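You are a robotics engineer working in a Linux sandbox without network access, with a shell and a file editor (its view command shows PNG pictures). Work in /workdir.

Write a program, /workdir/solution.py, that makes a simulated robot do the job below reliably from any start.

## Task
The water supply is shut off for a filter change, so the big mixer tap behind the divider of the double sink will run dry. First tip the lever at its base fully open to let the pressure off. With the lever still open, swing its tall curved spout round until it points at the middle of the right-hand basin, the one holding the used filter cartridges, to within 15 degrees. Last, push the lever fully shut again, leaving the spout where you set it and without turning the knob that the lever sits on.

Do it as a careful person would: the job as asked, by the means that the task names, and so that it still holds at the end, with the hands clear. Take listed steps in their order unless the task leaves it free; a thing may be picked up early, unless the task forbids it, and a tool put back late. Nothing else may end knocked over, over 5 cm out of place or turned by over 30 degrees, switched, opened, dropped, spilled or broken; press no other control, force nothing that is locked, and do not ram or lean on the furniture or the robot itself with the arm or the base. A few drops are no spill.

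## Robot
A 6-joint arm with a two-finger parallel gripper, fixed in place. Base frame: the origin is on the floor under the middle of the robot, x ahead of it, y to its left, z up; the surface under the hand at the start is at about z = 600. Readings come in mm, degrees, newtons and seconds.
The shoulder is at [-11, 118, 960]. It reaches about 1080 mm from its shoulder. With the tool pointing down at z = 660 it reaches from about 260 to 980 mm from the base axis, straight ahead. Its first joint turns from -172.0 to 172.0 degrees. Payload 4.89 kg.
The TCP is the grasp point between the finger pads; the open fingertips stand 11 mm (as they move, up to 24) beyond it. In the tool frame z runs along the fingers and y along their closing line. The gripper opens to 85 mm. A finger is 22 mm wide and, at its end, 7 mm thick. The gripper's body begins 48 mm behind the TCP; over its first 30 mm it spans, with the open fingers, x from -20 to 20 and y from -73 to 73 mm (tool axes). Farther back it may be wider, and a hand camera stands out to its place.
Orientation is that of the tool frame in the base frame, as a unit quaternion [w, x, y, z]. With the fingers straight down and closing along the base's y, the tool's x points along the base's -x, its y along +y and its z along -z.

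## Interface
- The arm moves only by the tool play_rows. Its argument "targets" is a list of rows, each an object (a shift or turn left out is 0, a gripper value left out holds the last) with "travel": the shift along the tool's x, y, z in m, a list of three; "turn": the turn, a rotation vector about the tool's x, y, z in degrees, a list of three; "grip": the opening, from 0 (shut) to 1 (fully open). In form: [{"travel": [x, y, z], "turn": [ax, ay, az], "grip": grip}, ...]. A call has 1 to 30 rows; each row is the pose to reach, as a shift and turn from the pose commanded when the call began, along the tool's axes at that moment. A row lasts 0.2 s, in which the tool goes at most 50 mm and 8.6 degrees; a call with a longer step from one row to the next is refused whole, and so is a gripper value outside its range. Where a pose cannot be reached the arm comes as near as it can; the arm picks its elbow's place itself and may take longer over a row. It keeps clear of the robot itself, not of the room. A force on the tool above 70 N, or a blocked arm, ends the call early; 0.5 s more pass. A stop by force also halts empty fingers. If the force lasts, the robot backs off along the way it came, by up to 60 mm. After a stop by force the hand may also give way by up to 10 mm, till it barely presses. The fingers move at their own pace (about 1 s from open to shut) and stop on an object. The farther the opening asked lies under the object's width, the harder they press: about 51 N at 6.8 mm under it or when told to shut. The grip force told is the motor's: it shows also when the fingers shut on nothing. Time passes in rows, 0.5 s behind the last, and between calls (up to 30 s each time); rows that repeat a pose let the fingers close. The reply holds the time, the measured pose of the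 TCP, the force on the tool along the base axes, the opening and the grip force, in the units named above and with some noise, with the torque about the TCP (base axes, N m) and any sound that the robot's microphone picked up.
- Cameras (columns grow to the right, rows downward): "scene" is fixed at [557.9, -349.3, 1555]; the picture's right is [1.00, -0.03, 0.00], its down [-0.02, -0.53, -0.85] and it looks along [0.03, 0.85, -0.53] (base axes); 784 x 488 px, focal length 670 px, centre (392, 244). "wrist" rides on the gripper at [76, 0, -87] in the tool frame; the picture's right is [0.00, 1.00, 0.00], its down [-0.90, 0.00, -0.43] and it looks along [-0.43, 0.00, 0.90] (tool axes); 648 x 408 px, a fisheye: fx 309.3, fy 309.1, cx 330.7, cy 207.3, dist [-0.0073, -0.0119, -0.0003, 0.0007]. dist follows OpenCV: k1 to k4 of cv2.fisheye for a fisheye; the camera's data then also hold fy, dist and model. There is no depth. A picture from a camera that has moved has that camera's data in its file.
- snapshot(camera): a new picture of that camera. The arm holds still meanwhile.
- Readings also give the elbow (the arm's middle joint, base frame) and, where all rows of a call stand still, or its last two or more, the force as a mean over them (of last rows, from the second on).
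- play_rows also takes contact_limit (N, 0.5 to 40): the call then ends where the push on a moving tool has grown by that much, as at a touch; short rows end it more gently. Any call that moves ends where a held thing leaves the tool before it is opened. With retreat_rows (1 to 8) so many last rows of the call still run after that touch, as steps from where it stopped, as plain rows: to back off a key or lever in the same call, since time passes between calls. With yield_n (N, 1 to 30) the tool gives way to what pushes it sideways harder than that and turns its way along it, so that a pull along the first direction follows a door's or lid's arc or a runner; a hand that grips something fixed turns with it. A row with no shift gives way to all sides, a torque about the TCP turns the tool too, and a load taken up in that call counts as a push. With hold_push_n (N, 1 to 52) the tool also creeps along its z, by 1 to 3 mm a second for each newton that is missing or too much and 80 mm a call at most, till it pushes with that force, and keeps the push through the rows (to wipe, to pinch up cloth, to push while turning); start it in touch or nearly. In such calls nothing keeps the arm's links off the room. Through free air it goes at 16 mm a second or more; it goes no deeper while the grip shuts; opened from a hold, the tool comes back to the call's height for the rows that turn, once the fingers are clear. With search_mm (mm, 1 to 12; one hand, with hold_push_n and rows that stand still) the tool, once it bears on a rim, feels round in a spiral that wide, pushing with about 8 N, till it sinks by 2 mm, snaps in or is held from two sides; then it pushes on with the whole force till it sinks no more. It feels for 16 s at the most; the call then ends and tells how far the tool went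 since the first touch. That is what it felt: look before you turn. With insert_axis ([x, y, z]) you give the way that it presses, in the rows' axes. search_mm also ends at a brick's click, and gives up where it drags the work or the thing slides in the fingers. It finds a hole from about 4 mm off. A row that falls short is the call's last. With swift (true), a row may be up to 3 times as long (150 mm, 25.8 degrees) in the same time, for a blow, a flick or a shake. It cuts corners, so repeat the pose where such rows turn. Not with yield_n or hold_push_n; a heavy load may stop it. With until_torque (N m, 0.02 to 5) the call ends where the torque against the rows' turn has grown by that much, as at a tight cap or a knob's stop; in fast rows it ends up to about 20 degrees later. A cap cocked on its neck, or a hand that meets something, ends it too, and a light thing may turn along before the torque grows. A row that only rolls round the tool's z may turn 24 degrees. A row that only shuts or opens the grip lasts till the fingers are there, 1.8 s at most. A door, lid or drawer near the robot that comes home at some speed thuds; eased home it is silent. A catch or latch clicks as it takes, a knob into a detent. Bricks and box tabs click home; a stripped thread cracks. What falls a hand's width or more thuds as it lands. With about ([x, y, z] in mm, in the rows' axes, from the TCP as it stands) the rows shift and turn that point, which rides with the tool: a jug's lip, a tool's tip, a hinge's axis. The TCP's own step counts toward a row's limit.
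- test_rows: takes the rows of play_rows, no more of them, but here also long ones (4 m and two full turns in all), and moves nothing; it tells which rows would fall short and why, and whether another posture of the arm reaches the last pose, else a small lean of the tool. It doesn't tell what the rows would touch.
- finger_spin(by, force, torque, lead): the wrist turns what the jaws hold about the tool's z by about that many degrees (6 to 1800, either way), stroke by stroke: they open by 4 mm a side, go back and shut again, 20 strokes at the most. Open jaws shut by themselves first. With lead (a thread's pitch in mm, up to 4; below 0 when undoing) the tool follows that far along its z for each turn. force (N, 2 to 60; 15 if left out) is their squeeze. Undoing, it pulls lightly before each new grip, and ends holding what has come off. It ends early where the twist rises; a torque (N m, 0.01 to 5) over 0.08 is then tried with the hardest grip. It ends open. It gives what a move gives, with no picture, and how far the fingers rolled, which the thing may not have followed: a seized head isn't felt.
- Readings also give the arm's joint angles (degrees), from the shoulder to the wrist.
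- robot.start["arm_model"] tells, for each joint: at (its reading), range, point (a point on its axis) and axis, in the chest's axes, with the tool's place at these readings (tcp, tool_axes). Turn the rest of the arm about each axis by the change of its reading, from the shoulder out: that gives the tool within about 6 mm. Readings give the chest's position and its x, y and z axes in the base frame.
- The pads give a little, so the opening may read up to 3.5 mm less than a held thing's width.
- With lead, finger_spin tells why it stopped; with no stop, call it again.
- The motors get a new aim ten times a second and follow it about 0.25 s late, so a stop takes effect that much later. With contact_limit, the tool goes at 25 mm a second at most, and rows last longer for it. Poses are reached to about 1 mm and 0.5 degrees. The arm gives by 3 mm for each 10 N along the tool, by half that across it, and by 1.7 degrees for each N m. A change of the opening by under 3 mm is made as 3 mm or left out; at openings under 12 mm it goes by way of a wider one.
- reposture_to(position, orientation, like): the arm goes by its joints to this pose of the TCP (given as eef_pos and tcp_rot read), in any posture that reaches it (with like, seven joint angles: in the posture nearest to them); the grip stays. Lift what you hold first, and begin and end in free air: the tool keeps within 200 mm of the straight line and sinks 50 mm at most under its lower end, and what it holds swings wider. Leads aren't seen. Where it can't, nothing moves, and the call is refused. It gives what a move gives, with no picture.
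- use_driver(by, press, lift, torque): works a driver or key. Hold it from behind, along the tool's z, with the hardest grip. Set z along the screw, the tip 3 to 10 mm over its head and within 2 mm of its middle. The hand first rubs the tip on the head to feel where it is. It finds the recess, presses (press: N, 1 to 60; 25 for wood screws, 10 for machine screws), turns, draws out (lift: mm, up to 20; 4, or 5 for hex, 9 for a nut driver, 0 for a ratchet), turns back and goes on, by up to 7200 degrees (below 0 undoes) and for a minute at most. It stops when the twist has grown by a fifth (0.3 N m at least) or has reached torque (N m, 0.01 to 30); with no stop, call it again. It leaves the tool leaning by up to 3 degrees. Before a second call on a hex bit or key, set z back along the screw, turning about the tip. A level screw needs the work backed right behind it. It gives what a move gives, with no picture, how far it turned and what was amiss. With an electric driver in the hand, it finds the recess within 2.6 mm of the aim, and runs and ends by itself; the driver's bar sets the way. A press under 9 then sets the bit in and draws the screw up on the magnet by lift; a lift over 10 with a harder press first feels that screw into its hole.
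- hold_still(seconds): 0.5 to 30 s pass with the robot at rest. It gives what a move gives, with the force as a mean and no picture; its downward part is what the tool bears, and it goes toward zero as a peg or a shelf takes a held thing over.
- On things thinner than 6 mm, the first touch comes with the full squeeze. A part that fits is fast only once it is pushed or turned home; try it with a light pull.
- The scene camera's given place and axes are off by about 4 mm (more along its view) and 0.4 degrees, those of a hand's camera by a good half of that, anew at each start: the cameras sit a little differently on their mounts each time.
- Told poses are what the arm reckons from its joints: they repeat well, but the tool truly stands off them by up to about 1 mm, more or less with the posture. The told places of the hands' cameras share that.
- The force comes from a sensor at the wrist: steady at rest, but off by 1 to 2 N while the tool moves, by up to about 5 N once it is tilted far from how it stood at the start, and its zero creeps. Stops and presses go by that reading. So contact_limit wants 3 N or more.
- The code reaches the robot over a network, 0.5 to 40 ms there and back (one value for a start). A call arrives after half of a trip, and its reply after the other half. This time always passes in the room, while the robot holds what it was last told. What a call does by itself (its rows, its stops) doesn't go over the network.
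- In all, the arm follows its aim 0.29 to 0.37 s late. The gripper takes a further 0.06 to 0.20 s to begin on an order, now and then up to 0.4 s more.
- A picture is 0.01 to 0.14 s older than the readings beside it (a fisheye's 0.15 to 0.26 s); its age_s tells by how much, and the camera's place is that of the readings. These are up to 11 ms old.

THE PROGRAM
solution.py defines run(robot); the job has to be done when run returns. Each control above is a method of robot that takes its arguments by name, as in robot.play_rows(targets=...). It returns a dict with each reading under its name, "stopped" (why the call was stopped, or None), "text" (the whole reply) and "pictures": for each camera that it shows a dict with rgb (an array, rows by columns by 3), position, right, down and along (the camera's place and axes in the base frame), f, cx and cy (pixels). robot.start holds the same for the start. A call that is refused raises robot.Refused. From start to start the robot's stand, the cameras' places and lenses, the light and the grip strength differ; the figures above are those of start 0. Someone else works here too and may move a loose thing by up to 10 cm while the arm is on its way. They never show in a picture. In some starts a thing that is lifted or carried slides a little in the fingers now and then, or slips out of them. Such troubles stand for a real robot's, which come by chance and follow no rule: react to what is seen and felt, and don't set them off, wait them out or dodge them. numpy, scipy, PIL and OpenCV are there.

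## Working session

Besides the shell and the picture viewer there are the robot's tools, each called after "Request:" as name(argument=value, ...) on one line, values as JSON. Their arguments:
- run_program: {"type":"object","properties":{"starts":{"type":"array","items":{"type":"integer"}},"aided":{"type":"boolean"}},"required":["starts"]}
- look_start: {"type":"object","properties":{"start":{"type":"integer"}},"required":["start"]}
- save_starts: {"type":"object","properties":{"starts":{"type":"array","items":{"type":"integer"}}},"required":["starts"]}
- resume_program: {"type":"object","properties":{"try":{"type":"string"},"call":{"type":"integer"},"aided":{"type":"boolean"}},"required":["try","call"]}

Start 0 reads:
clock: 0.0
eef_pos: [320.5, 313.5, 1255.5]
tcp_rot: [0.0, -0.001, 1.0, 0.002]
wrist_force: [0.0, 0.0, 0.0]
torque: [0.0, 0.0, 0.0]
finger_gap: 85.0
grasp_force: 0.0
joint angles: [31.0, -12.0, 0.0, 83.9, 72.0, 89.9, 30.9]
elbow: [-18.9, -38.9, 1376.0]
chest position: [-0.0, -0.0, 960.0]
chest axes: [[1.0, 0.0004, 0.0], [-0.0004, 1.0, 0.0], [0.0, 0.0, 1.0]]
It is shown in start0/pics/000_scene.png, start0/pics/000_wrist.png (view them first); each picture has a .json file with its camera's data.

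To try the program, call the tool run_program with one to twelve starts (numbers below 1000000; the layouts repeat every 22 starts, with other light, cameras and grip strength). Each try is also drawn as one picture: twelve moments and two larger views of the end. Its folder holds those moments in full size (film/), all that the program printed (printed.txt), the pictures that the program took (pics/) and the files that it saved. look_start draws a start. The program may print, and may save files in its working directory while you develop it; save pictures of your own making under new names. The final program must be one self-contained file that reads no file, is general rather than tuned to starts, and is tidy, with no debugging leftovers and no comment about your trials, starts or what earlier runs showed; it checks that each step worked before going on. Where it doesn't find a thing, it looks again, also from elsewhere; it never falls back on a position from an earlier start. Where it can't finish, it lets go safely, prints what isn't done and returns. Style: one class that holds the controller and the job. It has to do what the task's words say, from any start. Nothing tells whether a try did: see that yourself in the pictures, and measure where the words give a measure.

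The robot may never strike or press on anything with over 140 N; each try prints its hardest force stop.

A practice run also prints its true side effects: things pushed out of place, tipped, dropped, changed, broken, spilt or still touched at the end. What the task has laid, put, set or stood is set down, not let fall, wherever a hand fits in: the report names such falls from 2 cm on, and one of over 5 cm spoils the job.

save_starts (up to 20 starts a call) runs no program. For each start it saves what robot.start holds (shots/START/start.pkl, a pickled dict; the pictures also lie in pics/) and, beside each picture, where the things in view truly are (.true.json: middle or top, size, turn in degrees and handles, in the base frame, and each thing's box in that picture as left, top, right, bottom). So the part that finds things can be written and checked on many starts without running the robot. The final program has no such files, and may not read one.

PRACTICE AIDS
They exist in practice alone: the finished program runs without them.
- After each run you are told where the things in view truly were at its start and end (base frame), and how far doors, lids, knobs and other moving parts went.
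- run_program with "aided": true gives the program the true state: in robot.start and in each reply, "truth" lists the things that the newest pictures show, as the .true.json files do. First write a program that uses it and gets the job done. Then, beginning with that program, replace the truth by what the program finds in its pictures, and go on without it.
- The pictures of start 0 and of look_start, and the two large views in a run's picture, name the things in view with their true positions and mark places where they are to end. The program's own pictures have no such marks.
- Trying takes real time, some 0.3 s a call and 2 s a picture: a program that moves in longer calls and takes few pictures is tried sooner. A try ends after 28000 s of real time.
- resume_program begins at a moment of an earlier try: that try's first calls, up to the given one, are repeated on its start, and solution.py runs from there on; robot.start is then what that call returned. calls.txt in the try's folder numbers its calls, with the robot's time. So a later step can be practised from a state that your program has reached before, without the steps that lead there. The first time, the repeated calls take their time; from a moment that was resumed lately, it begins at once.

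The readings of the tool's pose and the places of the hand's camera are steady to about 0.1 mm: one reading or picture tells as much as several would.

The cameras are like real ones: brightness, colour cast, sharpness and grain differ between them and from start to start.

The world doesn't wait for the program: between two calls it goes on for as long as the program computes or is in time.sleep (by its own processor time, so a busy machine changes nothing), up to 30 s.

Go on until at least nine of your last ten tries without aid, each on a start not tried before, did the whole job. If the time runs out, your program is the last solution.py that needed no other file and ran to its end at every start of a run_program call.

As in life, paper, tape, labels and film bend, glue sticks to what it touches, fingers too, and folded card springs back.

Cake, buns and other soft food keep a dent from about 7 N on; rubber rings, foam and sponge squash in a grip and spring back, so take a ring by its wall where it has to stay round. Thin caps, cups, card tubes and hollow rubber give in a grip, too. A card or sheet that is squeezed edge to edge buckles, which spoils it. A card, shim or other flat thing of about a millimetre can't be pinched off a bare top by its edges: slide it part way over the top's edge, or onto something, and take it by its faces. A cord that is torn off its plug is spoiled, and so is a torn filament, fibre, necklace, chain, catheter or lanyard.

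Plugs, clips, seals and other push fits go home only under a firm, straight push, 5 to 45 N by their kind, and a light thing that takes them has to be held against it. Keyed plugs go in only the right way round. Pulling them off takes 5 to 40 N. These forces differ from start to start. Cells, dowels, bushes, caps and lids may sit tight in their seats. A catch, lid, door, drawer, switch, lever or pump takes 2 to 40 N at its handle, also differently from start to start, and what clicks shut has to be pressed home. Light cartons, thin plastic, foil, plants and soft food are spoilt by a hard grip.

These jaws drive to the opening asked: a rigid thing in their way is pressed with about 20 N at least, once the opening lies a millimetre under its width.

```bash
cd /workdir; ls -laR . | head -50; cat start0/pics/*.json
```

```text
.:
total 16
drwxr-xr-x  4 agent agent 4096 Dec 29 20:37 .
drwxr-xr-x 22 root  root  4096 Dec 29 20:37 ..
drwxr-xr-x  2 agent agent 4096 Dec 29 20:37 pics
drwxr-xr-x  3 agent agent 4096 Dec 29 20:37 start0

./pics:
total 8
drwxr-xr-x 2 agent agent 4096 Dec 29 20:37 .
drwxr-xr-x 4 agent agent 4096 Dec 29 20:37 ..

./start0:
total 12
drwxr-xr-x 3 agent agent 4096 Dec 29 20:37 .
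drwxr-xr-x 4 agent agent 4096 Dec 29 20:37 ..
drwxr-xr-x 2 agent agent 4096 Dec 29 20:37 pics

./start0/pics:
total 1024
drwxr-xr-x 2 agent agent   4096 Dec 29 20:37 .
drwxr-xr-x 3 agent agent   4096 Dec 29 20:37 ..
-rw-r--r-- 1 agent agent    195 Jan  1  1970 000_scene.json
-rw-r--r-- 1 agent agent 639915 Jan  1  1970 000_scene.png
-rw-r--r-- 1 agent agent    272 Jan  1  1970 000_wrist.json
-rw-r--r-- 1 agent agent 386679 Jan  1  1970 000_wrist.png
{"position": [557.9, -349.3, 1555.0], "right": [0.9995, -0.0306, 0.0], "down": [-0.0162, -0.5284, -0.8489], "along": [0.026, 0.8485, -0.5286], "f": 670.4, "cx": 392.0, "cy": 244.0, "age_s": 0.08}{"position": [244.8, 312.6, 1342.5], "right": [-0.0006, 1.0, 0.0038], "down": [0.9034, -0.0011, 0.4287], "along": [0.4287, 0.0036, -0.9034], "f": 309.3, "cx": 330.7, "cy": 207.3, "fy": 309.1, "dist": [-0.0073, -0.0119, -0.0003, 0.0007], "model": "fisheye", "age_s": 0.188}
```

View /workdir/start0/pics/000_scene.png

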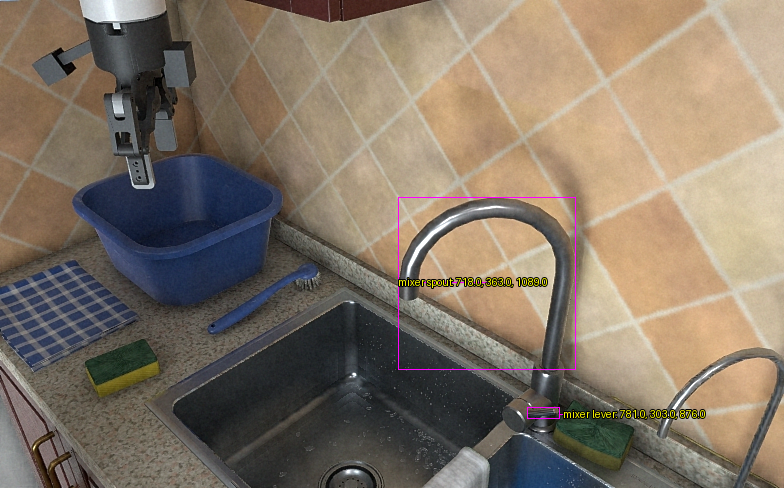

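View /workdir/start0/pics/000_wrist.png

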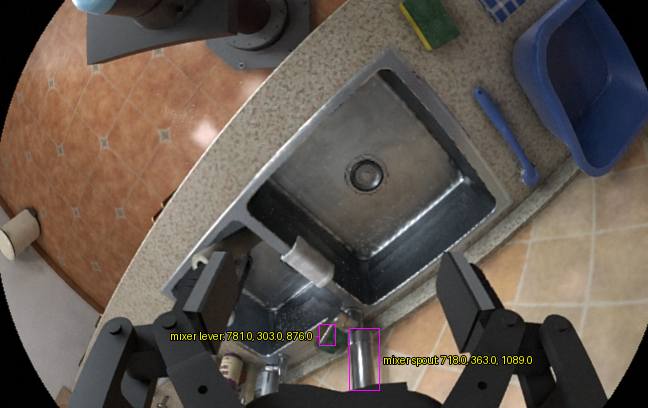

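Request:
save_starts(starts=[0,1,2,3,4,5,6,7,8,9,10,11,12,13,14,15,16,17,18,19])

```text
shots/0: start.pkl, pics/000_scene.true.json, pics/000_wrist.true.json
shots/1: start.pkl, pics/000_scene.true.json, pics/000_wrist.true.json
shots/2: start.pkl, pics/000_scene.true.json, pics/000_wrist.true.json
shots/3: start.pkl, pics/000_scene.true.json, pics/000_wrist.true.json
shots/4: start.pkl, pics/000_scene.true.json, pics/000_wrist.true.json
shots/5: start.pkl, pics/000_scene.true.json, pics/000_wrist.true.json
shots/6: start.pkl, pics/000_scene.true.json, pics/000_wrist.true.json
shots/7: start.pkl, pics/000_scene.true.json, pics/000_wrist.true.json
shots/8: start.pkl, pics/000_scene.true.json, pics/000_wrist.true.json
shots/9: start.pkl, pics/000_scene.true.json, pics/000_wrist.true.json
shots/10: start.pkl, pics/000_scene.true.json, pics/000_wrist.true.json
shots/11: start.pkl, pics/000_scene.true.json, pics/000_wrist.true.json
shots/12: start.pkl, pics/000_scene.true.json, pics/000_wrist.true.json
shots/13: start.pkl, pics/000_scene.true.json, pics/000_wrist.true.json
shots/14: start.pkl, pics/000_scene.true.json, pics/000_wrist.true.json
shots/15: start.pkl, pics/000_scene.true.json, pics/000_wrist.true.json
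shots/16: start.pkl, pics/000_scene.true.json, pics/000_wrist.true.json
shots/17: start.pkl, pics/000_scene.true.json, pics/000_wrist.true.json
shots/18: start.pkl, pics/000_scene.true.json, pics/000_wrist.true.json
shots/19: start.pkl, pics/000_scene.true.json, pics/000_wrist.true.json
```

Request:
save_starts(starts=[20,21,22,23,24,25])

```text
shots/20: start.pkl, pics/000_scene.true.json, pics/000_wrist.true.json
shots/21: start.pkl, pics/000_scene.true.json, pics/000_wrist.true.json
shots/22: start.pkl, pics/000_scene.true.json, pics/000_wrist.true.json
shots/23: start.pkl, pics/000_scene.true.json, pics/000_wrist.true.json
shots/24: start.pkl, pics/000_scene.true.json, pics/000_wrist.true.json
shots/25: start.pkl, pics/000_scene.true.json, pics/000_wrist.true.json
```

```bash
cd /workdir; ls shots/0 shots/0/pics; cat shots/0/pics/*.true.json; echo; python3 -c "
import pickle
d=pickle.load(open('shots/0/start.pkl','rb'))
for k,v in d.items():
    if k=='pictures':
        for c,p in v.items(): print(c,{a:(b if a!='rgb' else b.shape) for a,b in p.items()})
    else: print(k,':',v)
"; nproc; free -g; python3 -V; pip list 2>/dev/null
```

```text
shots/0:
pics
start.pkl

shots/0/pics:
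000_scene.json
000_scene.png
000_scene.true.json
000_wrist.json
000_wrist.png
000_wrist.true.json
{"time_s": 0.0, "things": [{"name": "mixer lever", "centre": [781.0, 303.0, 876.0], "handles": [[786.0, 297.0, 883.0]], "moves": "turns", "axis": [0.47, -0.47, -0.75], "pivot": [757.0, 326.0, 846.0], "now": 0.0, "shut_open": [0.0, 28.0], "box": [527, 407, 559, 418]}, {"name": "mixer spout", "centre": [718.0, 363.0, 1089.0], "handles": [[597.0, 357.0, 1080.0]], "moves": "turns", "axis": [0.0, 0.0, 1.0], "pivot": [802.0, 367.0, 900.0], "now": 0.0, "shut_open": [0.0, 80.0], "box": [398, 197, 575, 369]}]}{"time_s": 0.0, "things": [{"name": "mixer lever", "centre": [781.0, 303.0, 876.0], "handles": [[786.0, 297.0, 883.0]], "moves": "turns", "axis": [0.47, -0.47, -0.75], "pivot": [757.0, 326.0, 846.0], "now": 0.0, "shut_open": [0.0, 28.0], "box": [319, 324, 335, 345]}, {"name": "mixer spout", "centre": [718.0, 363.0, 1089.0], "handles": [[597.0, 357.0, 1080.0]], "moves": "turns", "axis": [0.0, 0.0, 1.0], "pivot": [802.0, 367.0, 900.0], "now": 0.0, "shut_open": [0.0, 80.0], "box": [349, 328, 379, 390]}]}
stopped : None
text : clock: 0.0
eef_pos: [320.5, 313.5, 1255.5]
tcp_rot: [0.0, -0.001, 1.0, 0.002]
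wrist_force: [0.0, 0.0, 0.0]
torque: [0.0, 0.0, 0.0]
finger_gap: 85.0
grasp_force: 0.0
joint angles: [31.0, -12.0, 0.0, 83.9, 72.0, 89.9, 30.9]
elbow: [-18.9, -38.9, 1376.0]
chest position: [-0.0, -0.0, 960.0]
chest axes: [[1.0, 0.0004, 0.0], [-0.0004, 1.0, 0.0], [0.0, 0.0, 1.0]]
clock : 0.0
eef_pos : [320.5, 313.5, 1255.5]
tcp_rot : [0.0, -0.001, 1.0, 0.002]
wrist_force : [0.0, 0.0, 0.0]
torque : [0.0, 0.0, 0.0]
finger_gap : 85.0
grasp_force : 0.0
joint angles : [31.0, -12.0, 0.0, 83.9, 72.0, 89.9, 30.9]
elbow : [-18.9, -38.9, 1376.0]
chest position : [-0.0, -0.0, 960.0]
chest axes : [[1.0, 0.0004, 0.0], [-0.0004, 1.0, 0.0], [0.0, 0.0, 1.0]]
scene {'position': array([ 557.9, -349.3, 1555. ]), 'right': array([ 0.9995, -0.0306,  0.    ]), 'down': array([-0.0162, -0.5284, -0.8489]), 'along': array([ 0.026 ,  0.8485, -0.5286]), 'f': 670.4, 'cx': 392.0, 'cy': 244.0, 'age_s': 0.08, 'rgb': (488, 784, 3)}
wrist {'position': array([ 244.8,  312.6, 1342.5]), 'right': array([-6.0e-04,  1.0e+00,  3.8e-03]), 'down': array([ 0.9034, -0.0011,  0.4287]), 'along': array([ 0.4287,  0.0036, -0.9034]), 'f': 309.3, 'cx': 330.7, 'cy': 207.3, 'fy': 309.1, 'dist': array([-0.0073, -0.0119, -0.0003,  0.0007]), 'model': 'fisheye', 'age_s': 0.188, 'rgb': (408, 648, 3)}
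arm_model : {'at': [30.98, -11.98, 0.0, 83.9, 71.98, 89.85, 30.92], 'range': [[-170.0, 170.0], [-95.0, 112.0], [0.0, 0.0], [2.0, 164.0], [-66.0, 273.0], [-170.0, 170.0], [-175.0, 175.0]], 'point': [[60.0, 0.0, 0.0], [-11.0, 118.3, 0.0], [-11.0, 118.3, 0.0], [-19.3, -39.4, 415.7], [300.2, 152.4, 537.4], [234.9, 261.3, 537.4], [320.6, 313.0, 437.5]], 'axis': [[0.0, 0.0, 1.0], [-0.5147, 0.8574, 0.0], [0.0, 0.0, 0.0], [-0.5147, 0.8574, 0.0], [0.5147, -0.8574, 0.0], [-0.8574, -0.5147, -0.0012], [-0.0003, 0.0028, -1.0]], 'slides': [False, False, False, False, False, False, False], 'tcp': [320.5, 313.4, 295.5], 'tool_axes': [[-1.0, -0.0011, 0.0003], [-0.0011, 1.0, 0.0028], [-0.0003, 0.0028, -1.0]]}
2
               total        used        free      shared  buff/cache   available
Mem:               3           0           3           0           0           3
Swap:              0           0           0
Python 3.13.15
```

```bash
cd /workdir; mkdir -p work; cat > work/mont.py <<'E'
import sys,cv2,numpy as np
def mont(files,out,cols,scale=1.0,labels=None):
    ims=[cv2.imread(f) if isinstance(f,str) else f for f in files]
    ims=[cv2.resize(i,None,fx=scale,fy=scale,interpolation=cv2.INTER_AREA if scale<1 else cv2.INTER_CUBIC) for i in ims]
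    h=max(i.shape[0] for i in ims); w=max(i.shape[1] for i in ims)
    rows=(len(ims)+cols-1)//cols
    M=np.zeros((rows*h,cols*w,3),np.uint8)
    for k,i in enumerate(ims):
        r,c=divmod(k,cols); M[r*h:r*h+i.shape[0],c*w:c*w+i.shape[1]]=i
        if labels is not None: cv2.putText(M,str(labels[k]),(c*w+5,r*h+20),0,0.7,(0,255,255),2)
    cv2.imwrite(out,M)
E
cd work; python3 -c "
from mont import *
for n,rg in enumerate([range(0,12),range(12,24)]):
  mont([f'../shots/{i}/pics/000_scene.png' for i in rg],f'm_scene{n}.png',3,0.8,list(rg))
  mont([f'../shots/{i}/pics/000_wrist.png' for i in rg],f'm_wrist{n}.png',3,0.9,list(rg))
"
```

```text
(no output)
```

View /workdir/work/m_scene0.png

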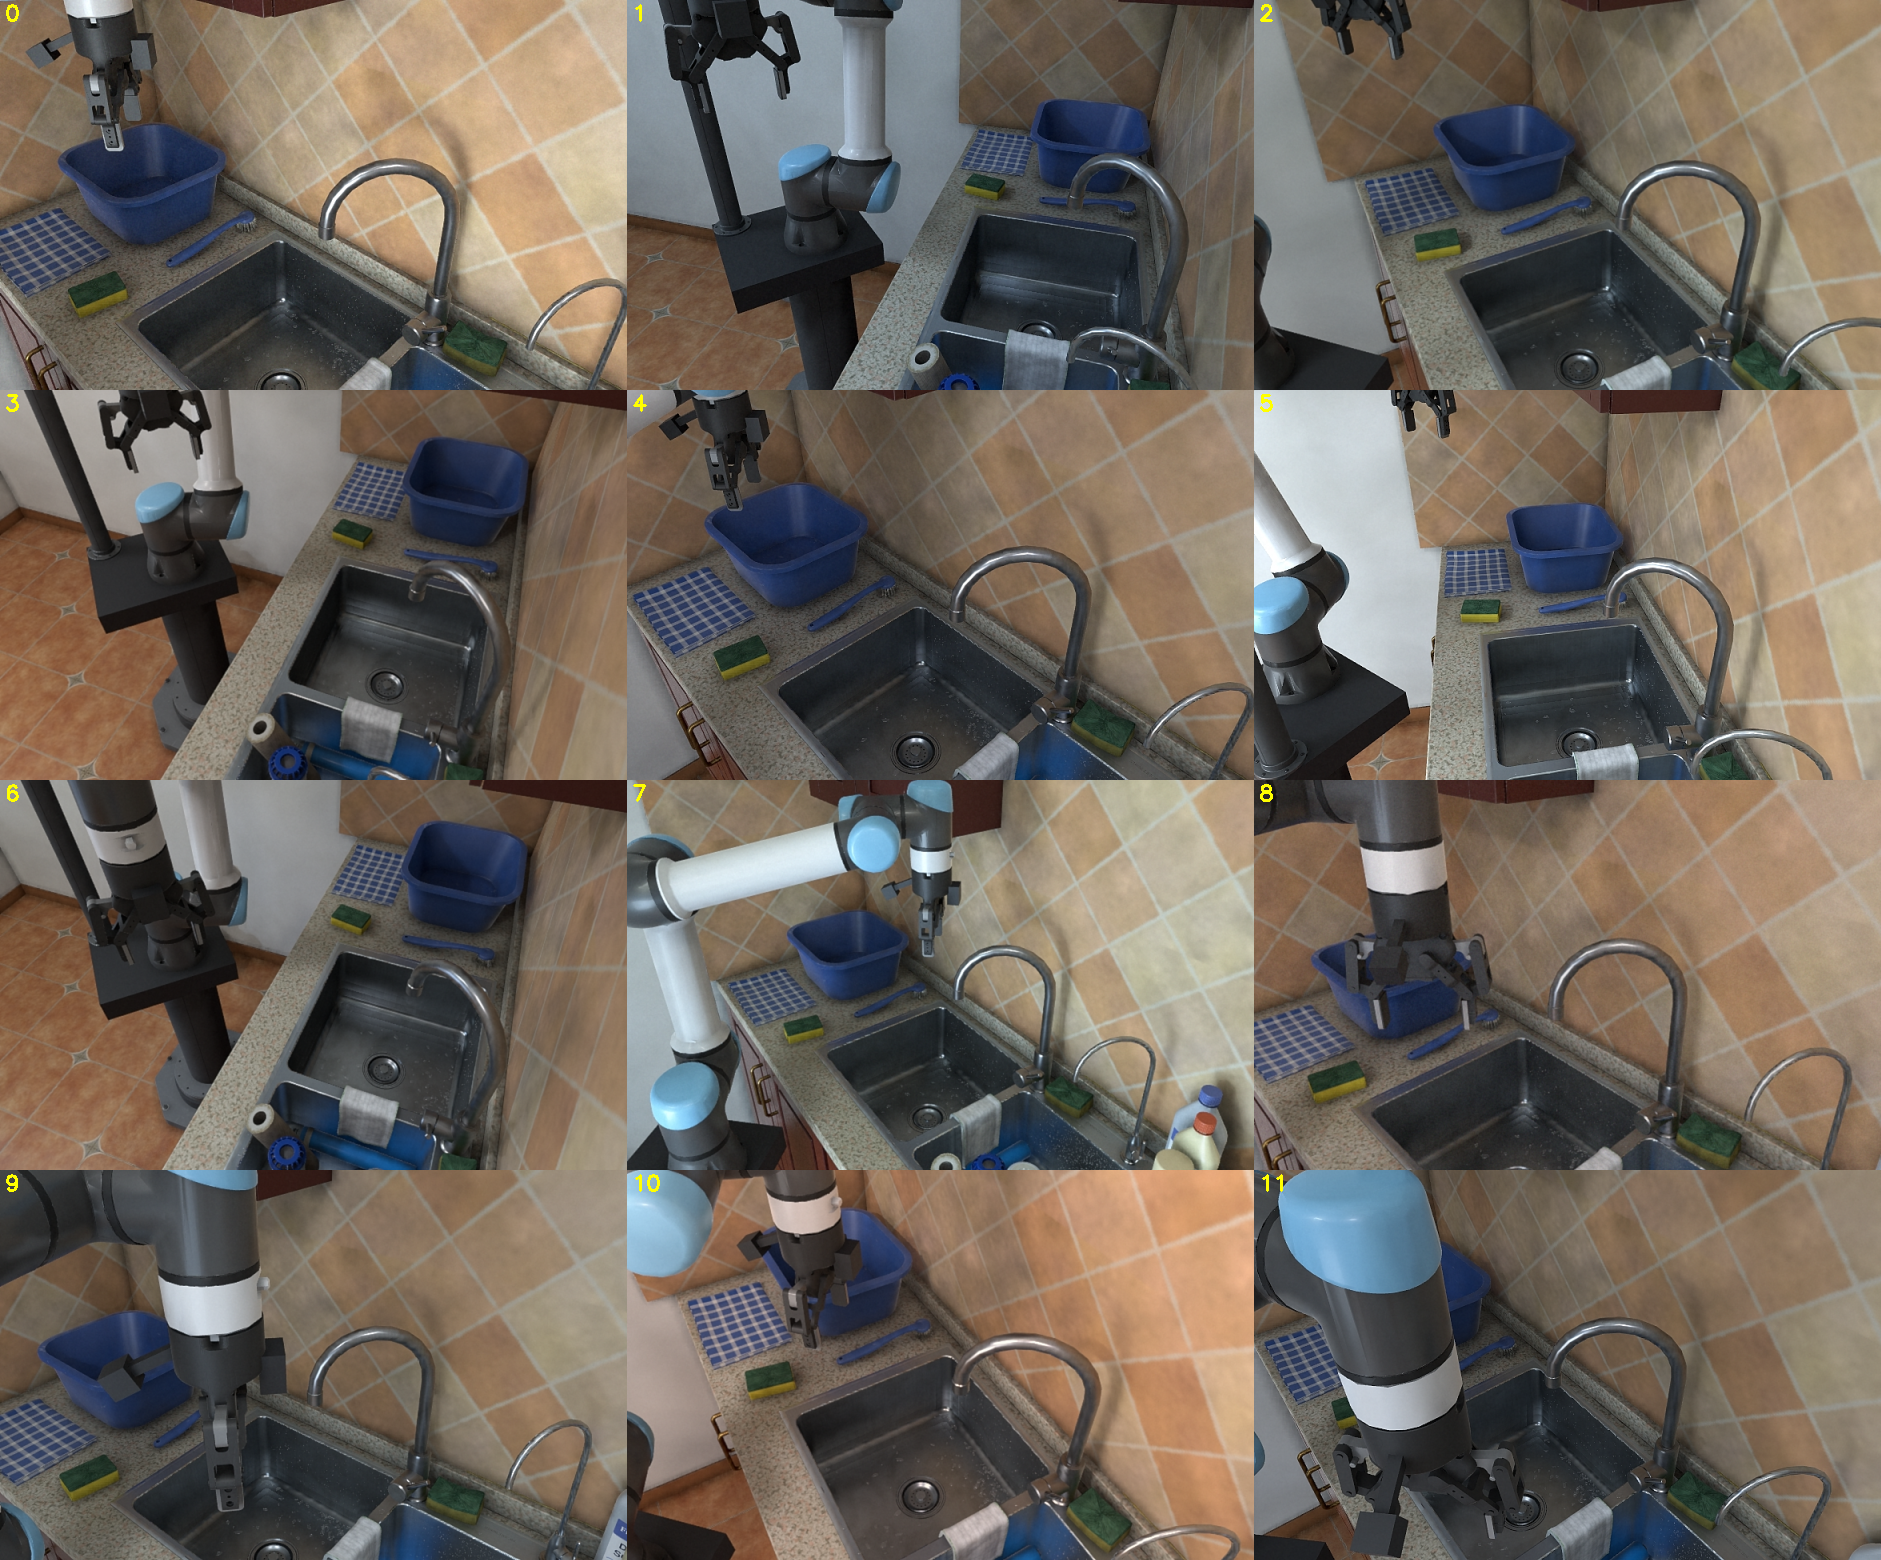

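View /workdir/work/m_scene1.png

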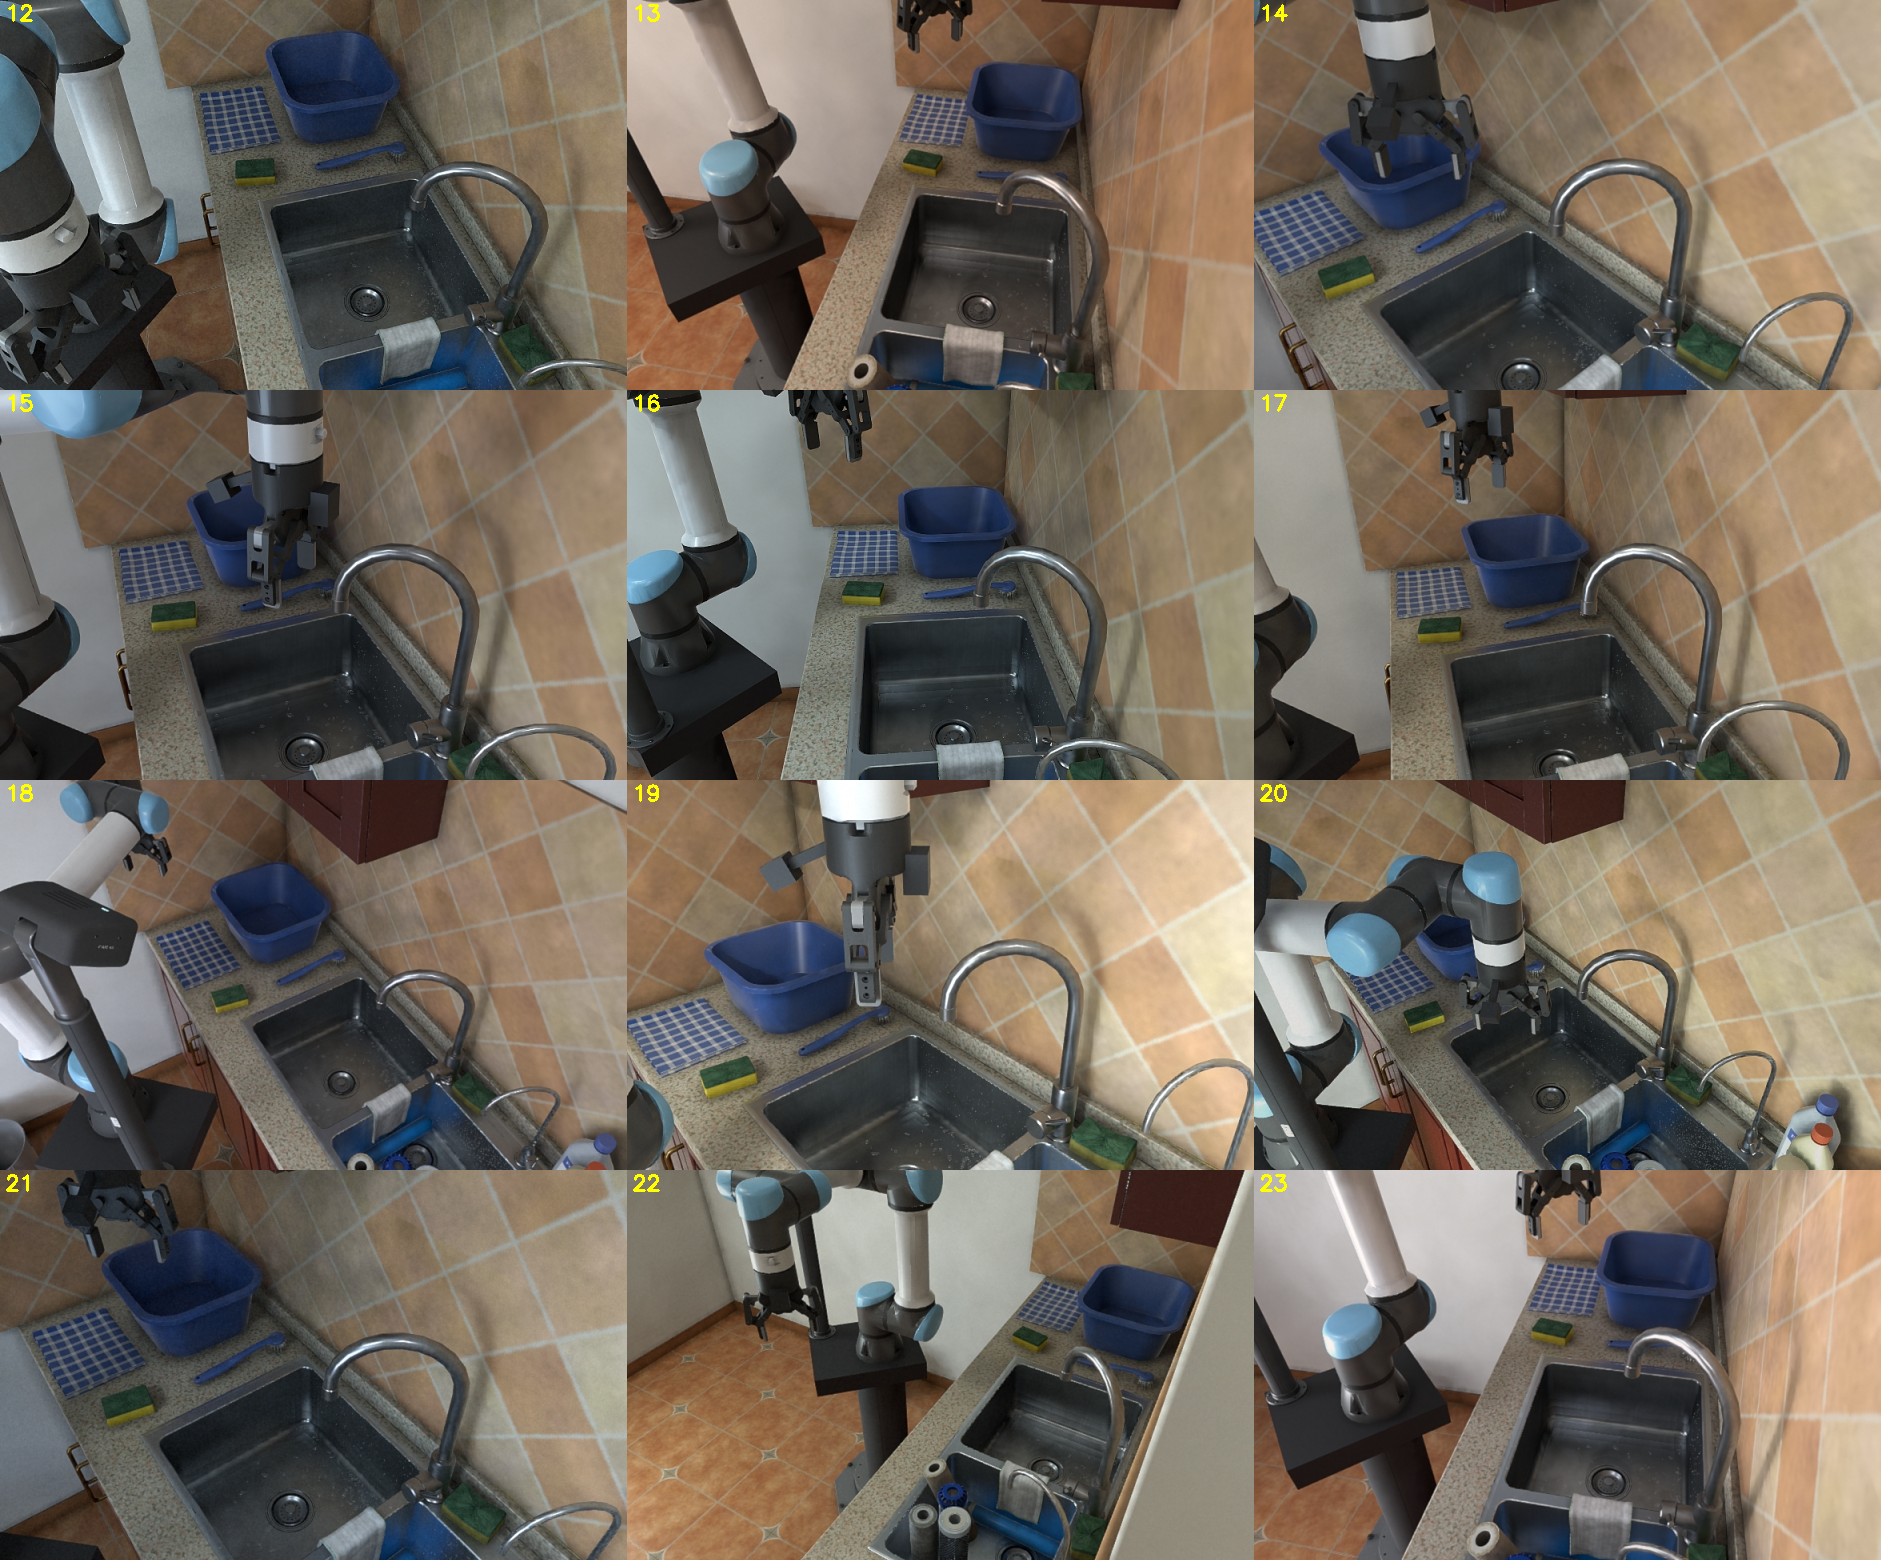

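View /workdir/work/m_wrist0.png

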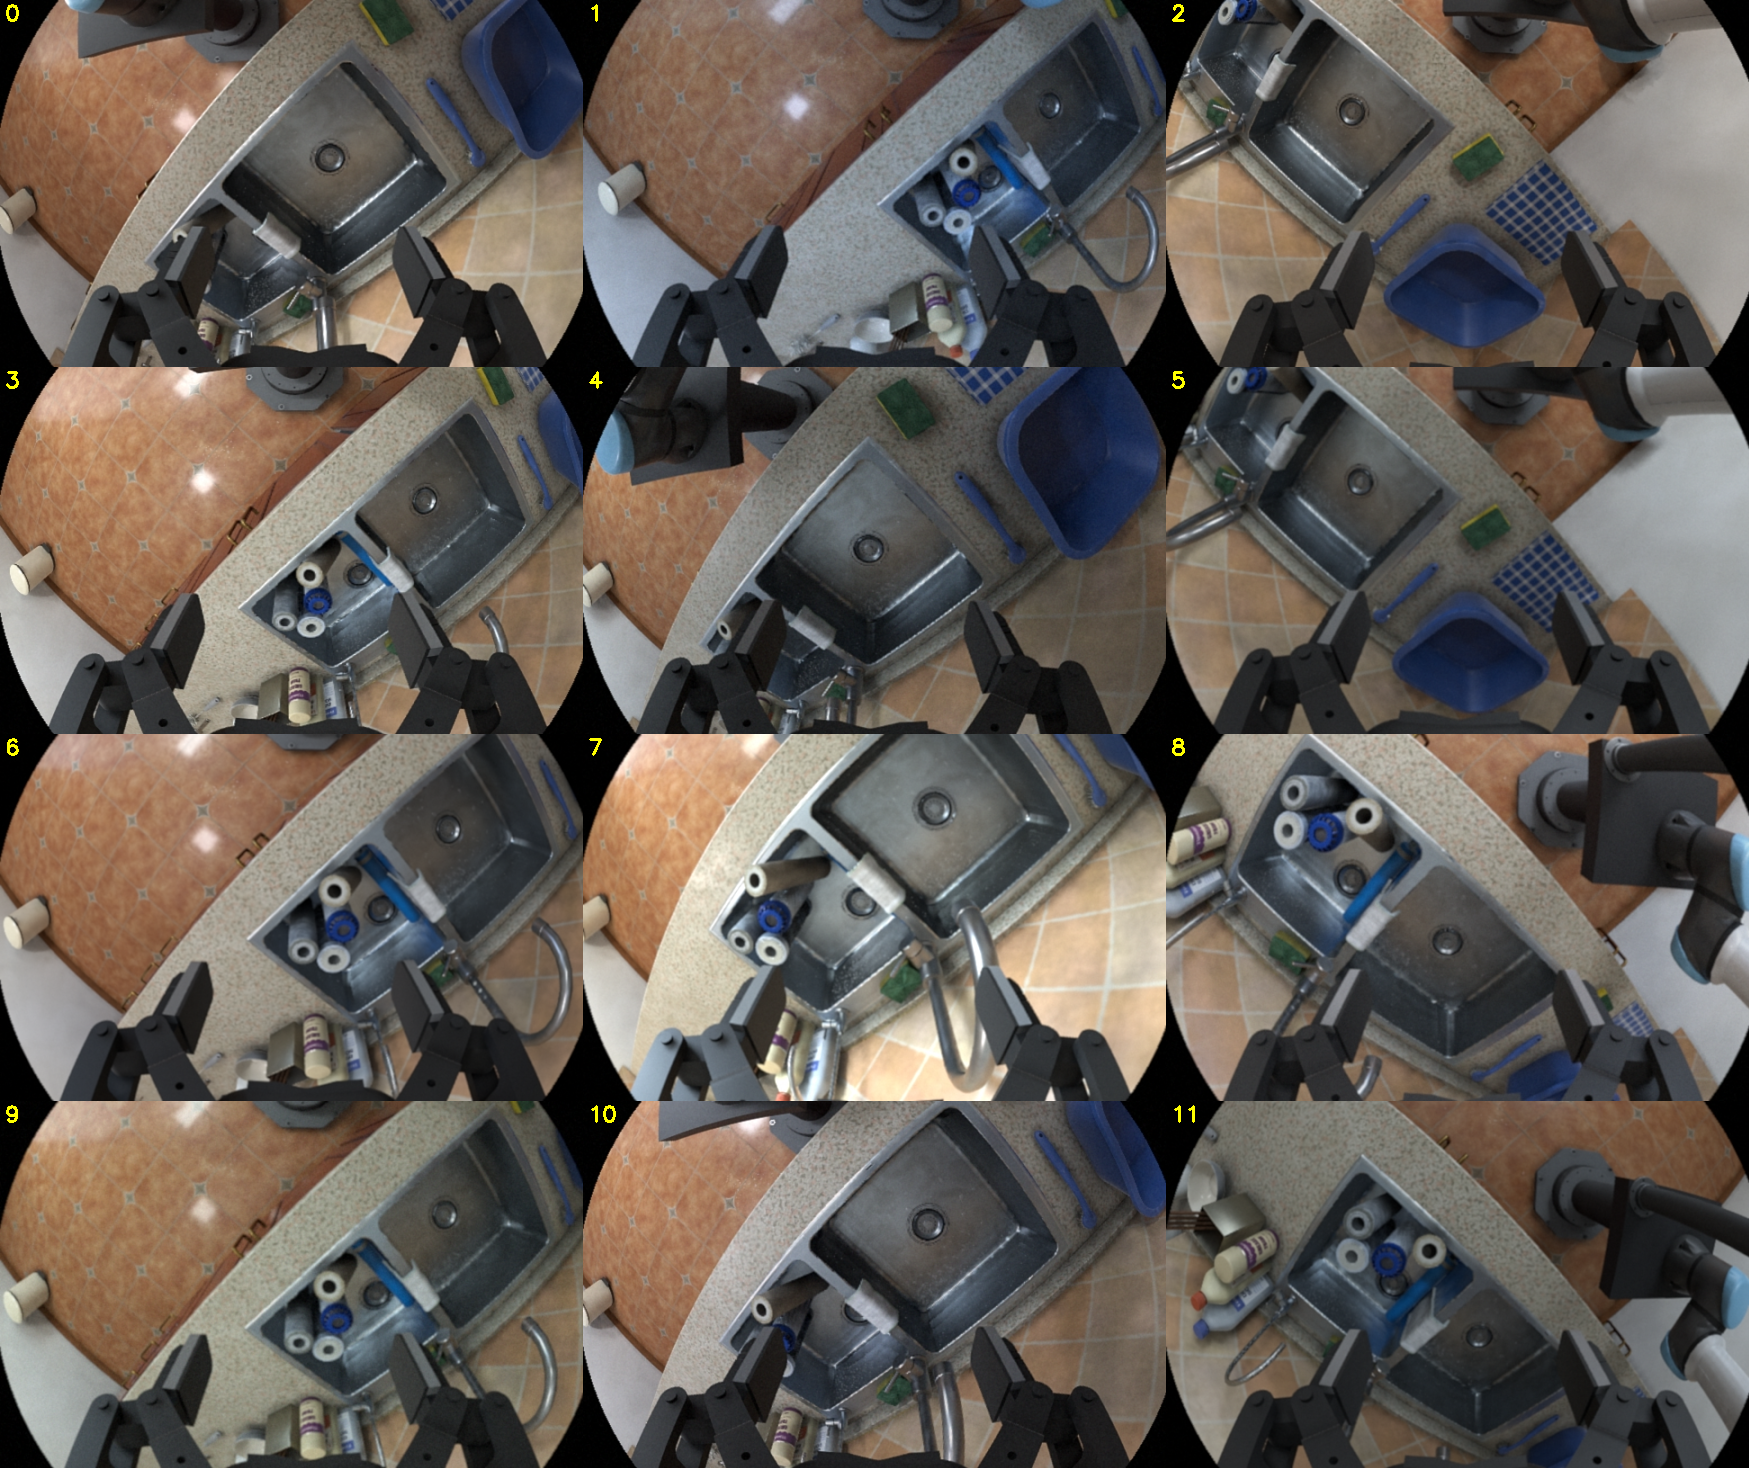

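```bash
cd /workdir; python3 -c "
import pickle,json,numpy as np
for i in range(26):
    d=pickle.load(open(f'shots/{i}/start.pkl','rb'))
    print(i,d['eef_pos'],d['tcp_rot'],d['joint angles'],d['chest position'],d['pictures']['scene']['position'],d['pictures']['scene']['along'],d['pictures']['scene']['f'])
    for c in ['scene','wrist']:
      t=json.load(open(f'shots/{i}/pics/000_{c}.true.json'))
      for th in t['things']: 
        if c=='scene': print('    ',list(th.values()))
        else: print('       w',th['name'],th['box'])
"
```

```text
0 [320.5, 313.5, 1255.5] [0.0, -0.001, 1.0, 0.002] [31.0, -12.0, 0.0, 83.9, 72.0, 89.9, 30.9] [-0.0, -0.0, 960.0] [ 557.9 -349.3 1555. ] [ 0.026   0.8485 -0.5286] 670.4
     ['mixer lever', [781.0, 303.0, 876.0], [[786.0, 297.0, 883.0]], 'turns', [0.47, -0.47, -0.75], [757.0, 326.0, 846.0], 0.0, [0.0, 28.0], [527, 407, 559, 418]]
     ['mixer spout', [718.0, 363.0, 1089.0], [[597.0, 357.0, 1080.0]], 'turns', [0.0, 0.0, 1.0], [802.0, 367.0, 900.0], 0.0, [0.0, 80.0], [398, 197, 575, 369]]
       w mixer lever [319, 324, 335, 345]
       w mixer spout [349, 328, 379, 390]
1 [424.4, -139.7, 1299.5] [0.0, -0.001, 1.0, 0.0] [-41.0, -12.1, 0.0, 77.0, 65.0, 90.0, -41.1] [0.2, -0.0, 960.1] [1067.4 -213.  1521.3] [-0.7435  0.417  -0.5228] 626.5
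     ['mixer lever', [710.0, 303.0, 876.0], [[715.0, 297.0, 883.0]], 'turns', [0.47, -0.47, -0.75], [686.0, 326.0, 846.0], 0.0, [0.0, 28.0], [600, 433, 613, 445]]
     ['mixer spout', [647.0, 363.0, 1089.0], [[527.0, 357.0, 1080.0]], 'turns', [0.0, 0.0, 1.0], [731.0, 367.0, 900.0], 0.0, [0.0, 80.0], [549, 191, 703, 421]]
       w mixer lever [516, 243, 525, 264]
       w mixer spout [528, 206, 644, 350]
2 [348.0, -172.5, 1305.4] [0.0, 0.001, 1.0, 0.0] [-54.5, -18.9, 0.0, 80.7, 61.8, 90.0, -54.4] [0.0, 0.0, 960.1] [-381.  -733.5 1565.7] [ 0.809   0.2533 -0.5305] 670.4
     ['mixer lever', [303.0, -781.0, 876.0], [[297.0, -786.0, 883.0]], 'turns', [-0.47, -0.47, -0.75], [326.0, -757.0, 846.0], 0.0, [0.0, 28.0], [567, 422, 596, 431]]
     ['mixer spout', [363.0, -718.0, 1089.0], [[357.0, -597.0, 1080.0]], 'turns', [0.0, 0.0, 1.0], [366.0, -802.0, 900.0], 0.0, [0.0, 80.0], [451, 200, 634, 387]]
       w mixer lever [49, 110, 72, 131]
       w mixer spout [-10, 143, 71, 204]
3 [388.5, 10.0, 1290.0] [0.001, -0.003, 1.0, 0.0] [-22.4, -20.8, 0.0, 84.4, 63.6, 90.0, -22.6] [-0.0, -0.0, 960.1] [1058.4  -48.7 1658.2] [-0.647   0.2943 -0.7034] 590.5
     ['mixer lever', [781.0, 303.0, 876.0], [[786.0, 297.0, 883.0]], 'turns', [0.47, -0.47, -0.75], [757.0, 326.0, 846.0], 0.0, [0.0, 28.0], [537, 427, 545, 447]]
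     ['mixer spout', [718.0, 363.0, 1089.0], [[597.0, 357.0, 1080.0]], 'turns', [0.0, 0.0, 1.0], [802.0, 367.0, 900.0], 0.0, [0.0, 80.0], [510, 212, 640, 429]]Traceback (most recent call last):
  File "<string>", line 10, in <module>
    else: print('       w',th['name'],th['box'])
                                      ~~^^^^^^^
KeyError: 'box'
```

```bash
cd /workdir; python3 -c "
import pickle,json,numpy as np
for i in range(26):
    d=pickle.load(open(f'shots/{i}/start.pkl','rb'))
    s=d['pictures']['scene'];w=d['pictures']['wrist']
    print(i,d['eef_pos'],d['tcp_rot'],d['joint angles'],s['position'],s['f'],s['rgb'].shape,w['f'],w['rgb'].shape,w.get('model'))
    T={}
    for c in ['scene','wrist']:
      t=json.load(open(f'shots/{i}/pics/000_{c}.true.json'))
      for th in t['things']: T[th['name']]=th
    for th in T.values(): print('    ',th['name'],th['handles'],th['axis'],th['pivot'],th['now'],th['shut_open'])
"
```

```text
0 [320.5, 313.5, 1255.5] [0.0, -0.001, 1.0, 0.002] [31.0, -12.0, 0.0, 83.9, 72.0, 89.9, 30.9] [ 557.9 -349.3 1555. ] 670.4 (488, 784, 3) 309.3 (408, 648, 3) fisheye
     mixer lever [[786.0, 297.0, 883.0]] [0.47, -0.47, -0.75] [757.0, 326.0, 846.0] 0.0 [0.0, 28.0]
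     mixer spout [[597.0, 357.0, 1080.0]] [0.0, 0.0, 1.0] [802.0, 367.0, 900.0] 0.0 [0.0, 80.0]
1 [424.4, -139.7, 1299.5] [0.0, -0.001, 1.0, 0.0] [-41.0, -12.1, 0.0, 77.0, 65.0, 90.0, -41.1] [1067.4 -213.  1521.3] 626.5 (488, 784, 3) 309.3 (408, 648, 3) fisheye
     mixer lever [[715.0, 297.0, 883.0]] [0.47, -0.47, -0.75] [686.0, 326.0, 846.0] 0.0 [0.0, 28.0]
     mixer spout [[527.0, 357.0, 1080.0]] [0.0, 0.0, 1.0] [731.0, 367.0, 900.0] 0.0 [0.0, 80.0]
2 [348.0, -172.5, 1305.4] [0.0, 0.001, 1.0, 0.0] [-54.5, -18.9, 0.0, 80.7, 61.8, 90.0, -54.4] [-381.  -733.5 1565.7] 670.4 (488, 784, 3) 309.3 (408, 648, 3) fisheye
     mixer lever [[297.0, -786.0, 883.0]] [-0.47, -0.47, -0.75] [326.0, -757.0, 846.0] 0.0 [0.0, 28.0]
     mixer spout [[357.0, -597.0, 1080.0]] [0.0, 0.0, 1.0] [366.0, -802.0, 900.0] 0.0 [0.0, 80.0]
3 [388.5, 10.0, 1290.0] [0.001, -0.003, 1.0, 0.0] [-22.4, -20.8, 0.0, 84.4, 63.6, 90.0, -22.6] [1058.4  -48.7 1658.2] 590.5 (488, 784, 3) 309.3 (408, 648, 3) fisheye
     mixer lever [[786.0, 297.0, 883.0]] [0.47, -0.47, -0.75] [757.0, 326.0, 846.0] 0.0 [0.0, 28.0]
     mixer spout [[597.0, 357.0, 1080.0]] [0.0, 0.0, 1.0] [802.0, 367.0, 900.0] 0.0 [0.0, 80.0]
4 [191.6, 434.2, 1230.5] [0.001, 0.0, 1.0, 0.0] [56.0, -6.5, 0.0, 83.2, 76.8, 90.0, 56.0] [ 529.4 -305.2 1626.1] 670.4 (488, 784, 3) 309.3 (408, 648, 3) fisheye
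     mixer lever [[716.0, 297.0, 883.0]] [0.47, -0.47, -0.75] [687.0, 326.0, 846.0] 0.0 [0.0, 28.0]
     mixer spout [[527.0, 357.0, 1080.0]] [0.0, 0.0, 1.0] [731.0, 366.0, 900.0] 0.0 [0.0, 80.0]Traceback (most recent call last):
  File "<string>", line 11, in <module>
    for th in T.values(): print('    ',th['name'],th['handles'],th['axis'],th['pivot'],th['now'],th['shut_open'])
                                                  ~~^^^^^^^^^^^
KeyError: 'handles'
```

```bash
cd /workdir/work; python3 -c "
from mont import *
import json
ims=[];L=[]
for i in [0,2,4,5,8,10,11,12,14,15,17,19]:
    t=json.load(open(f'../shots/{i}/pics/000_scene.true.json'))
    b=[x for x in t['things'] if x['name']=='mixer lever'][0]['box']
    cx,cy=(b[0]+b[2])//2,(b[1]+b[3])//2
    im=cv2.imread(f'../shots/{i}/pics/000_scene.png')
    im=cv2.copyMakeBorder(im,60,60,60,60,0)
    ims.append(im[cy:cy+110,cx:cx+120]);L.append(i)
mont(ims,'lev.png',4,4,L)
"
```

```text
(no output)
```

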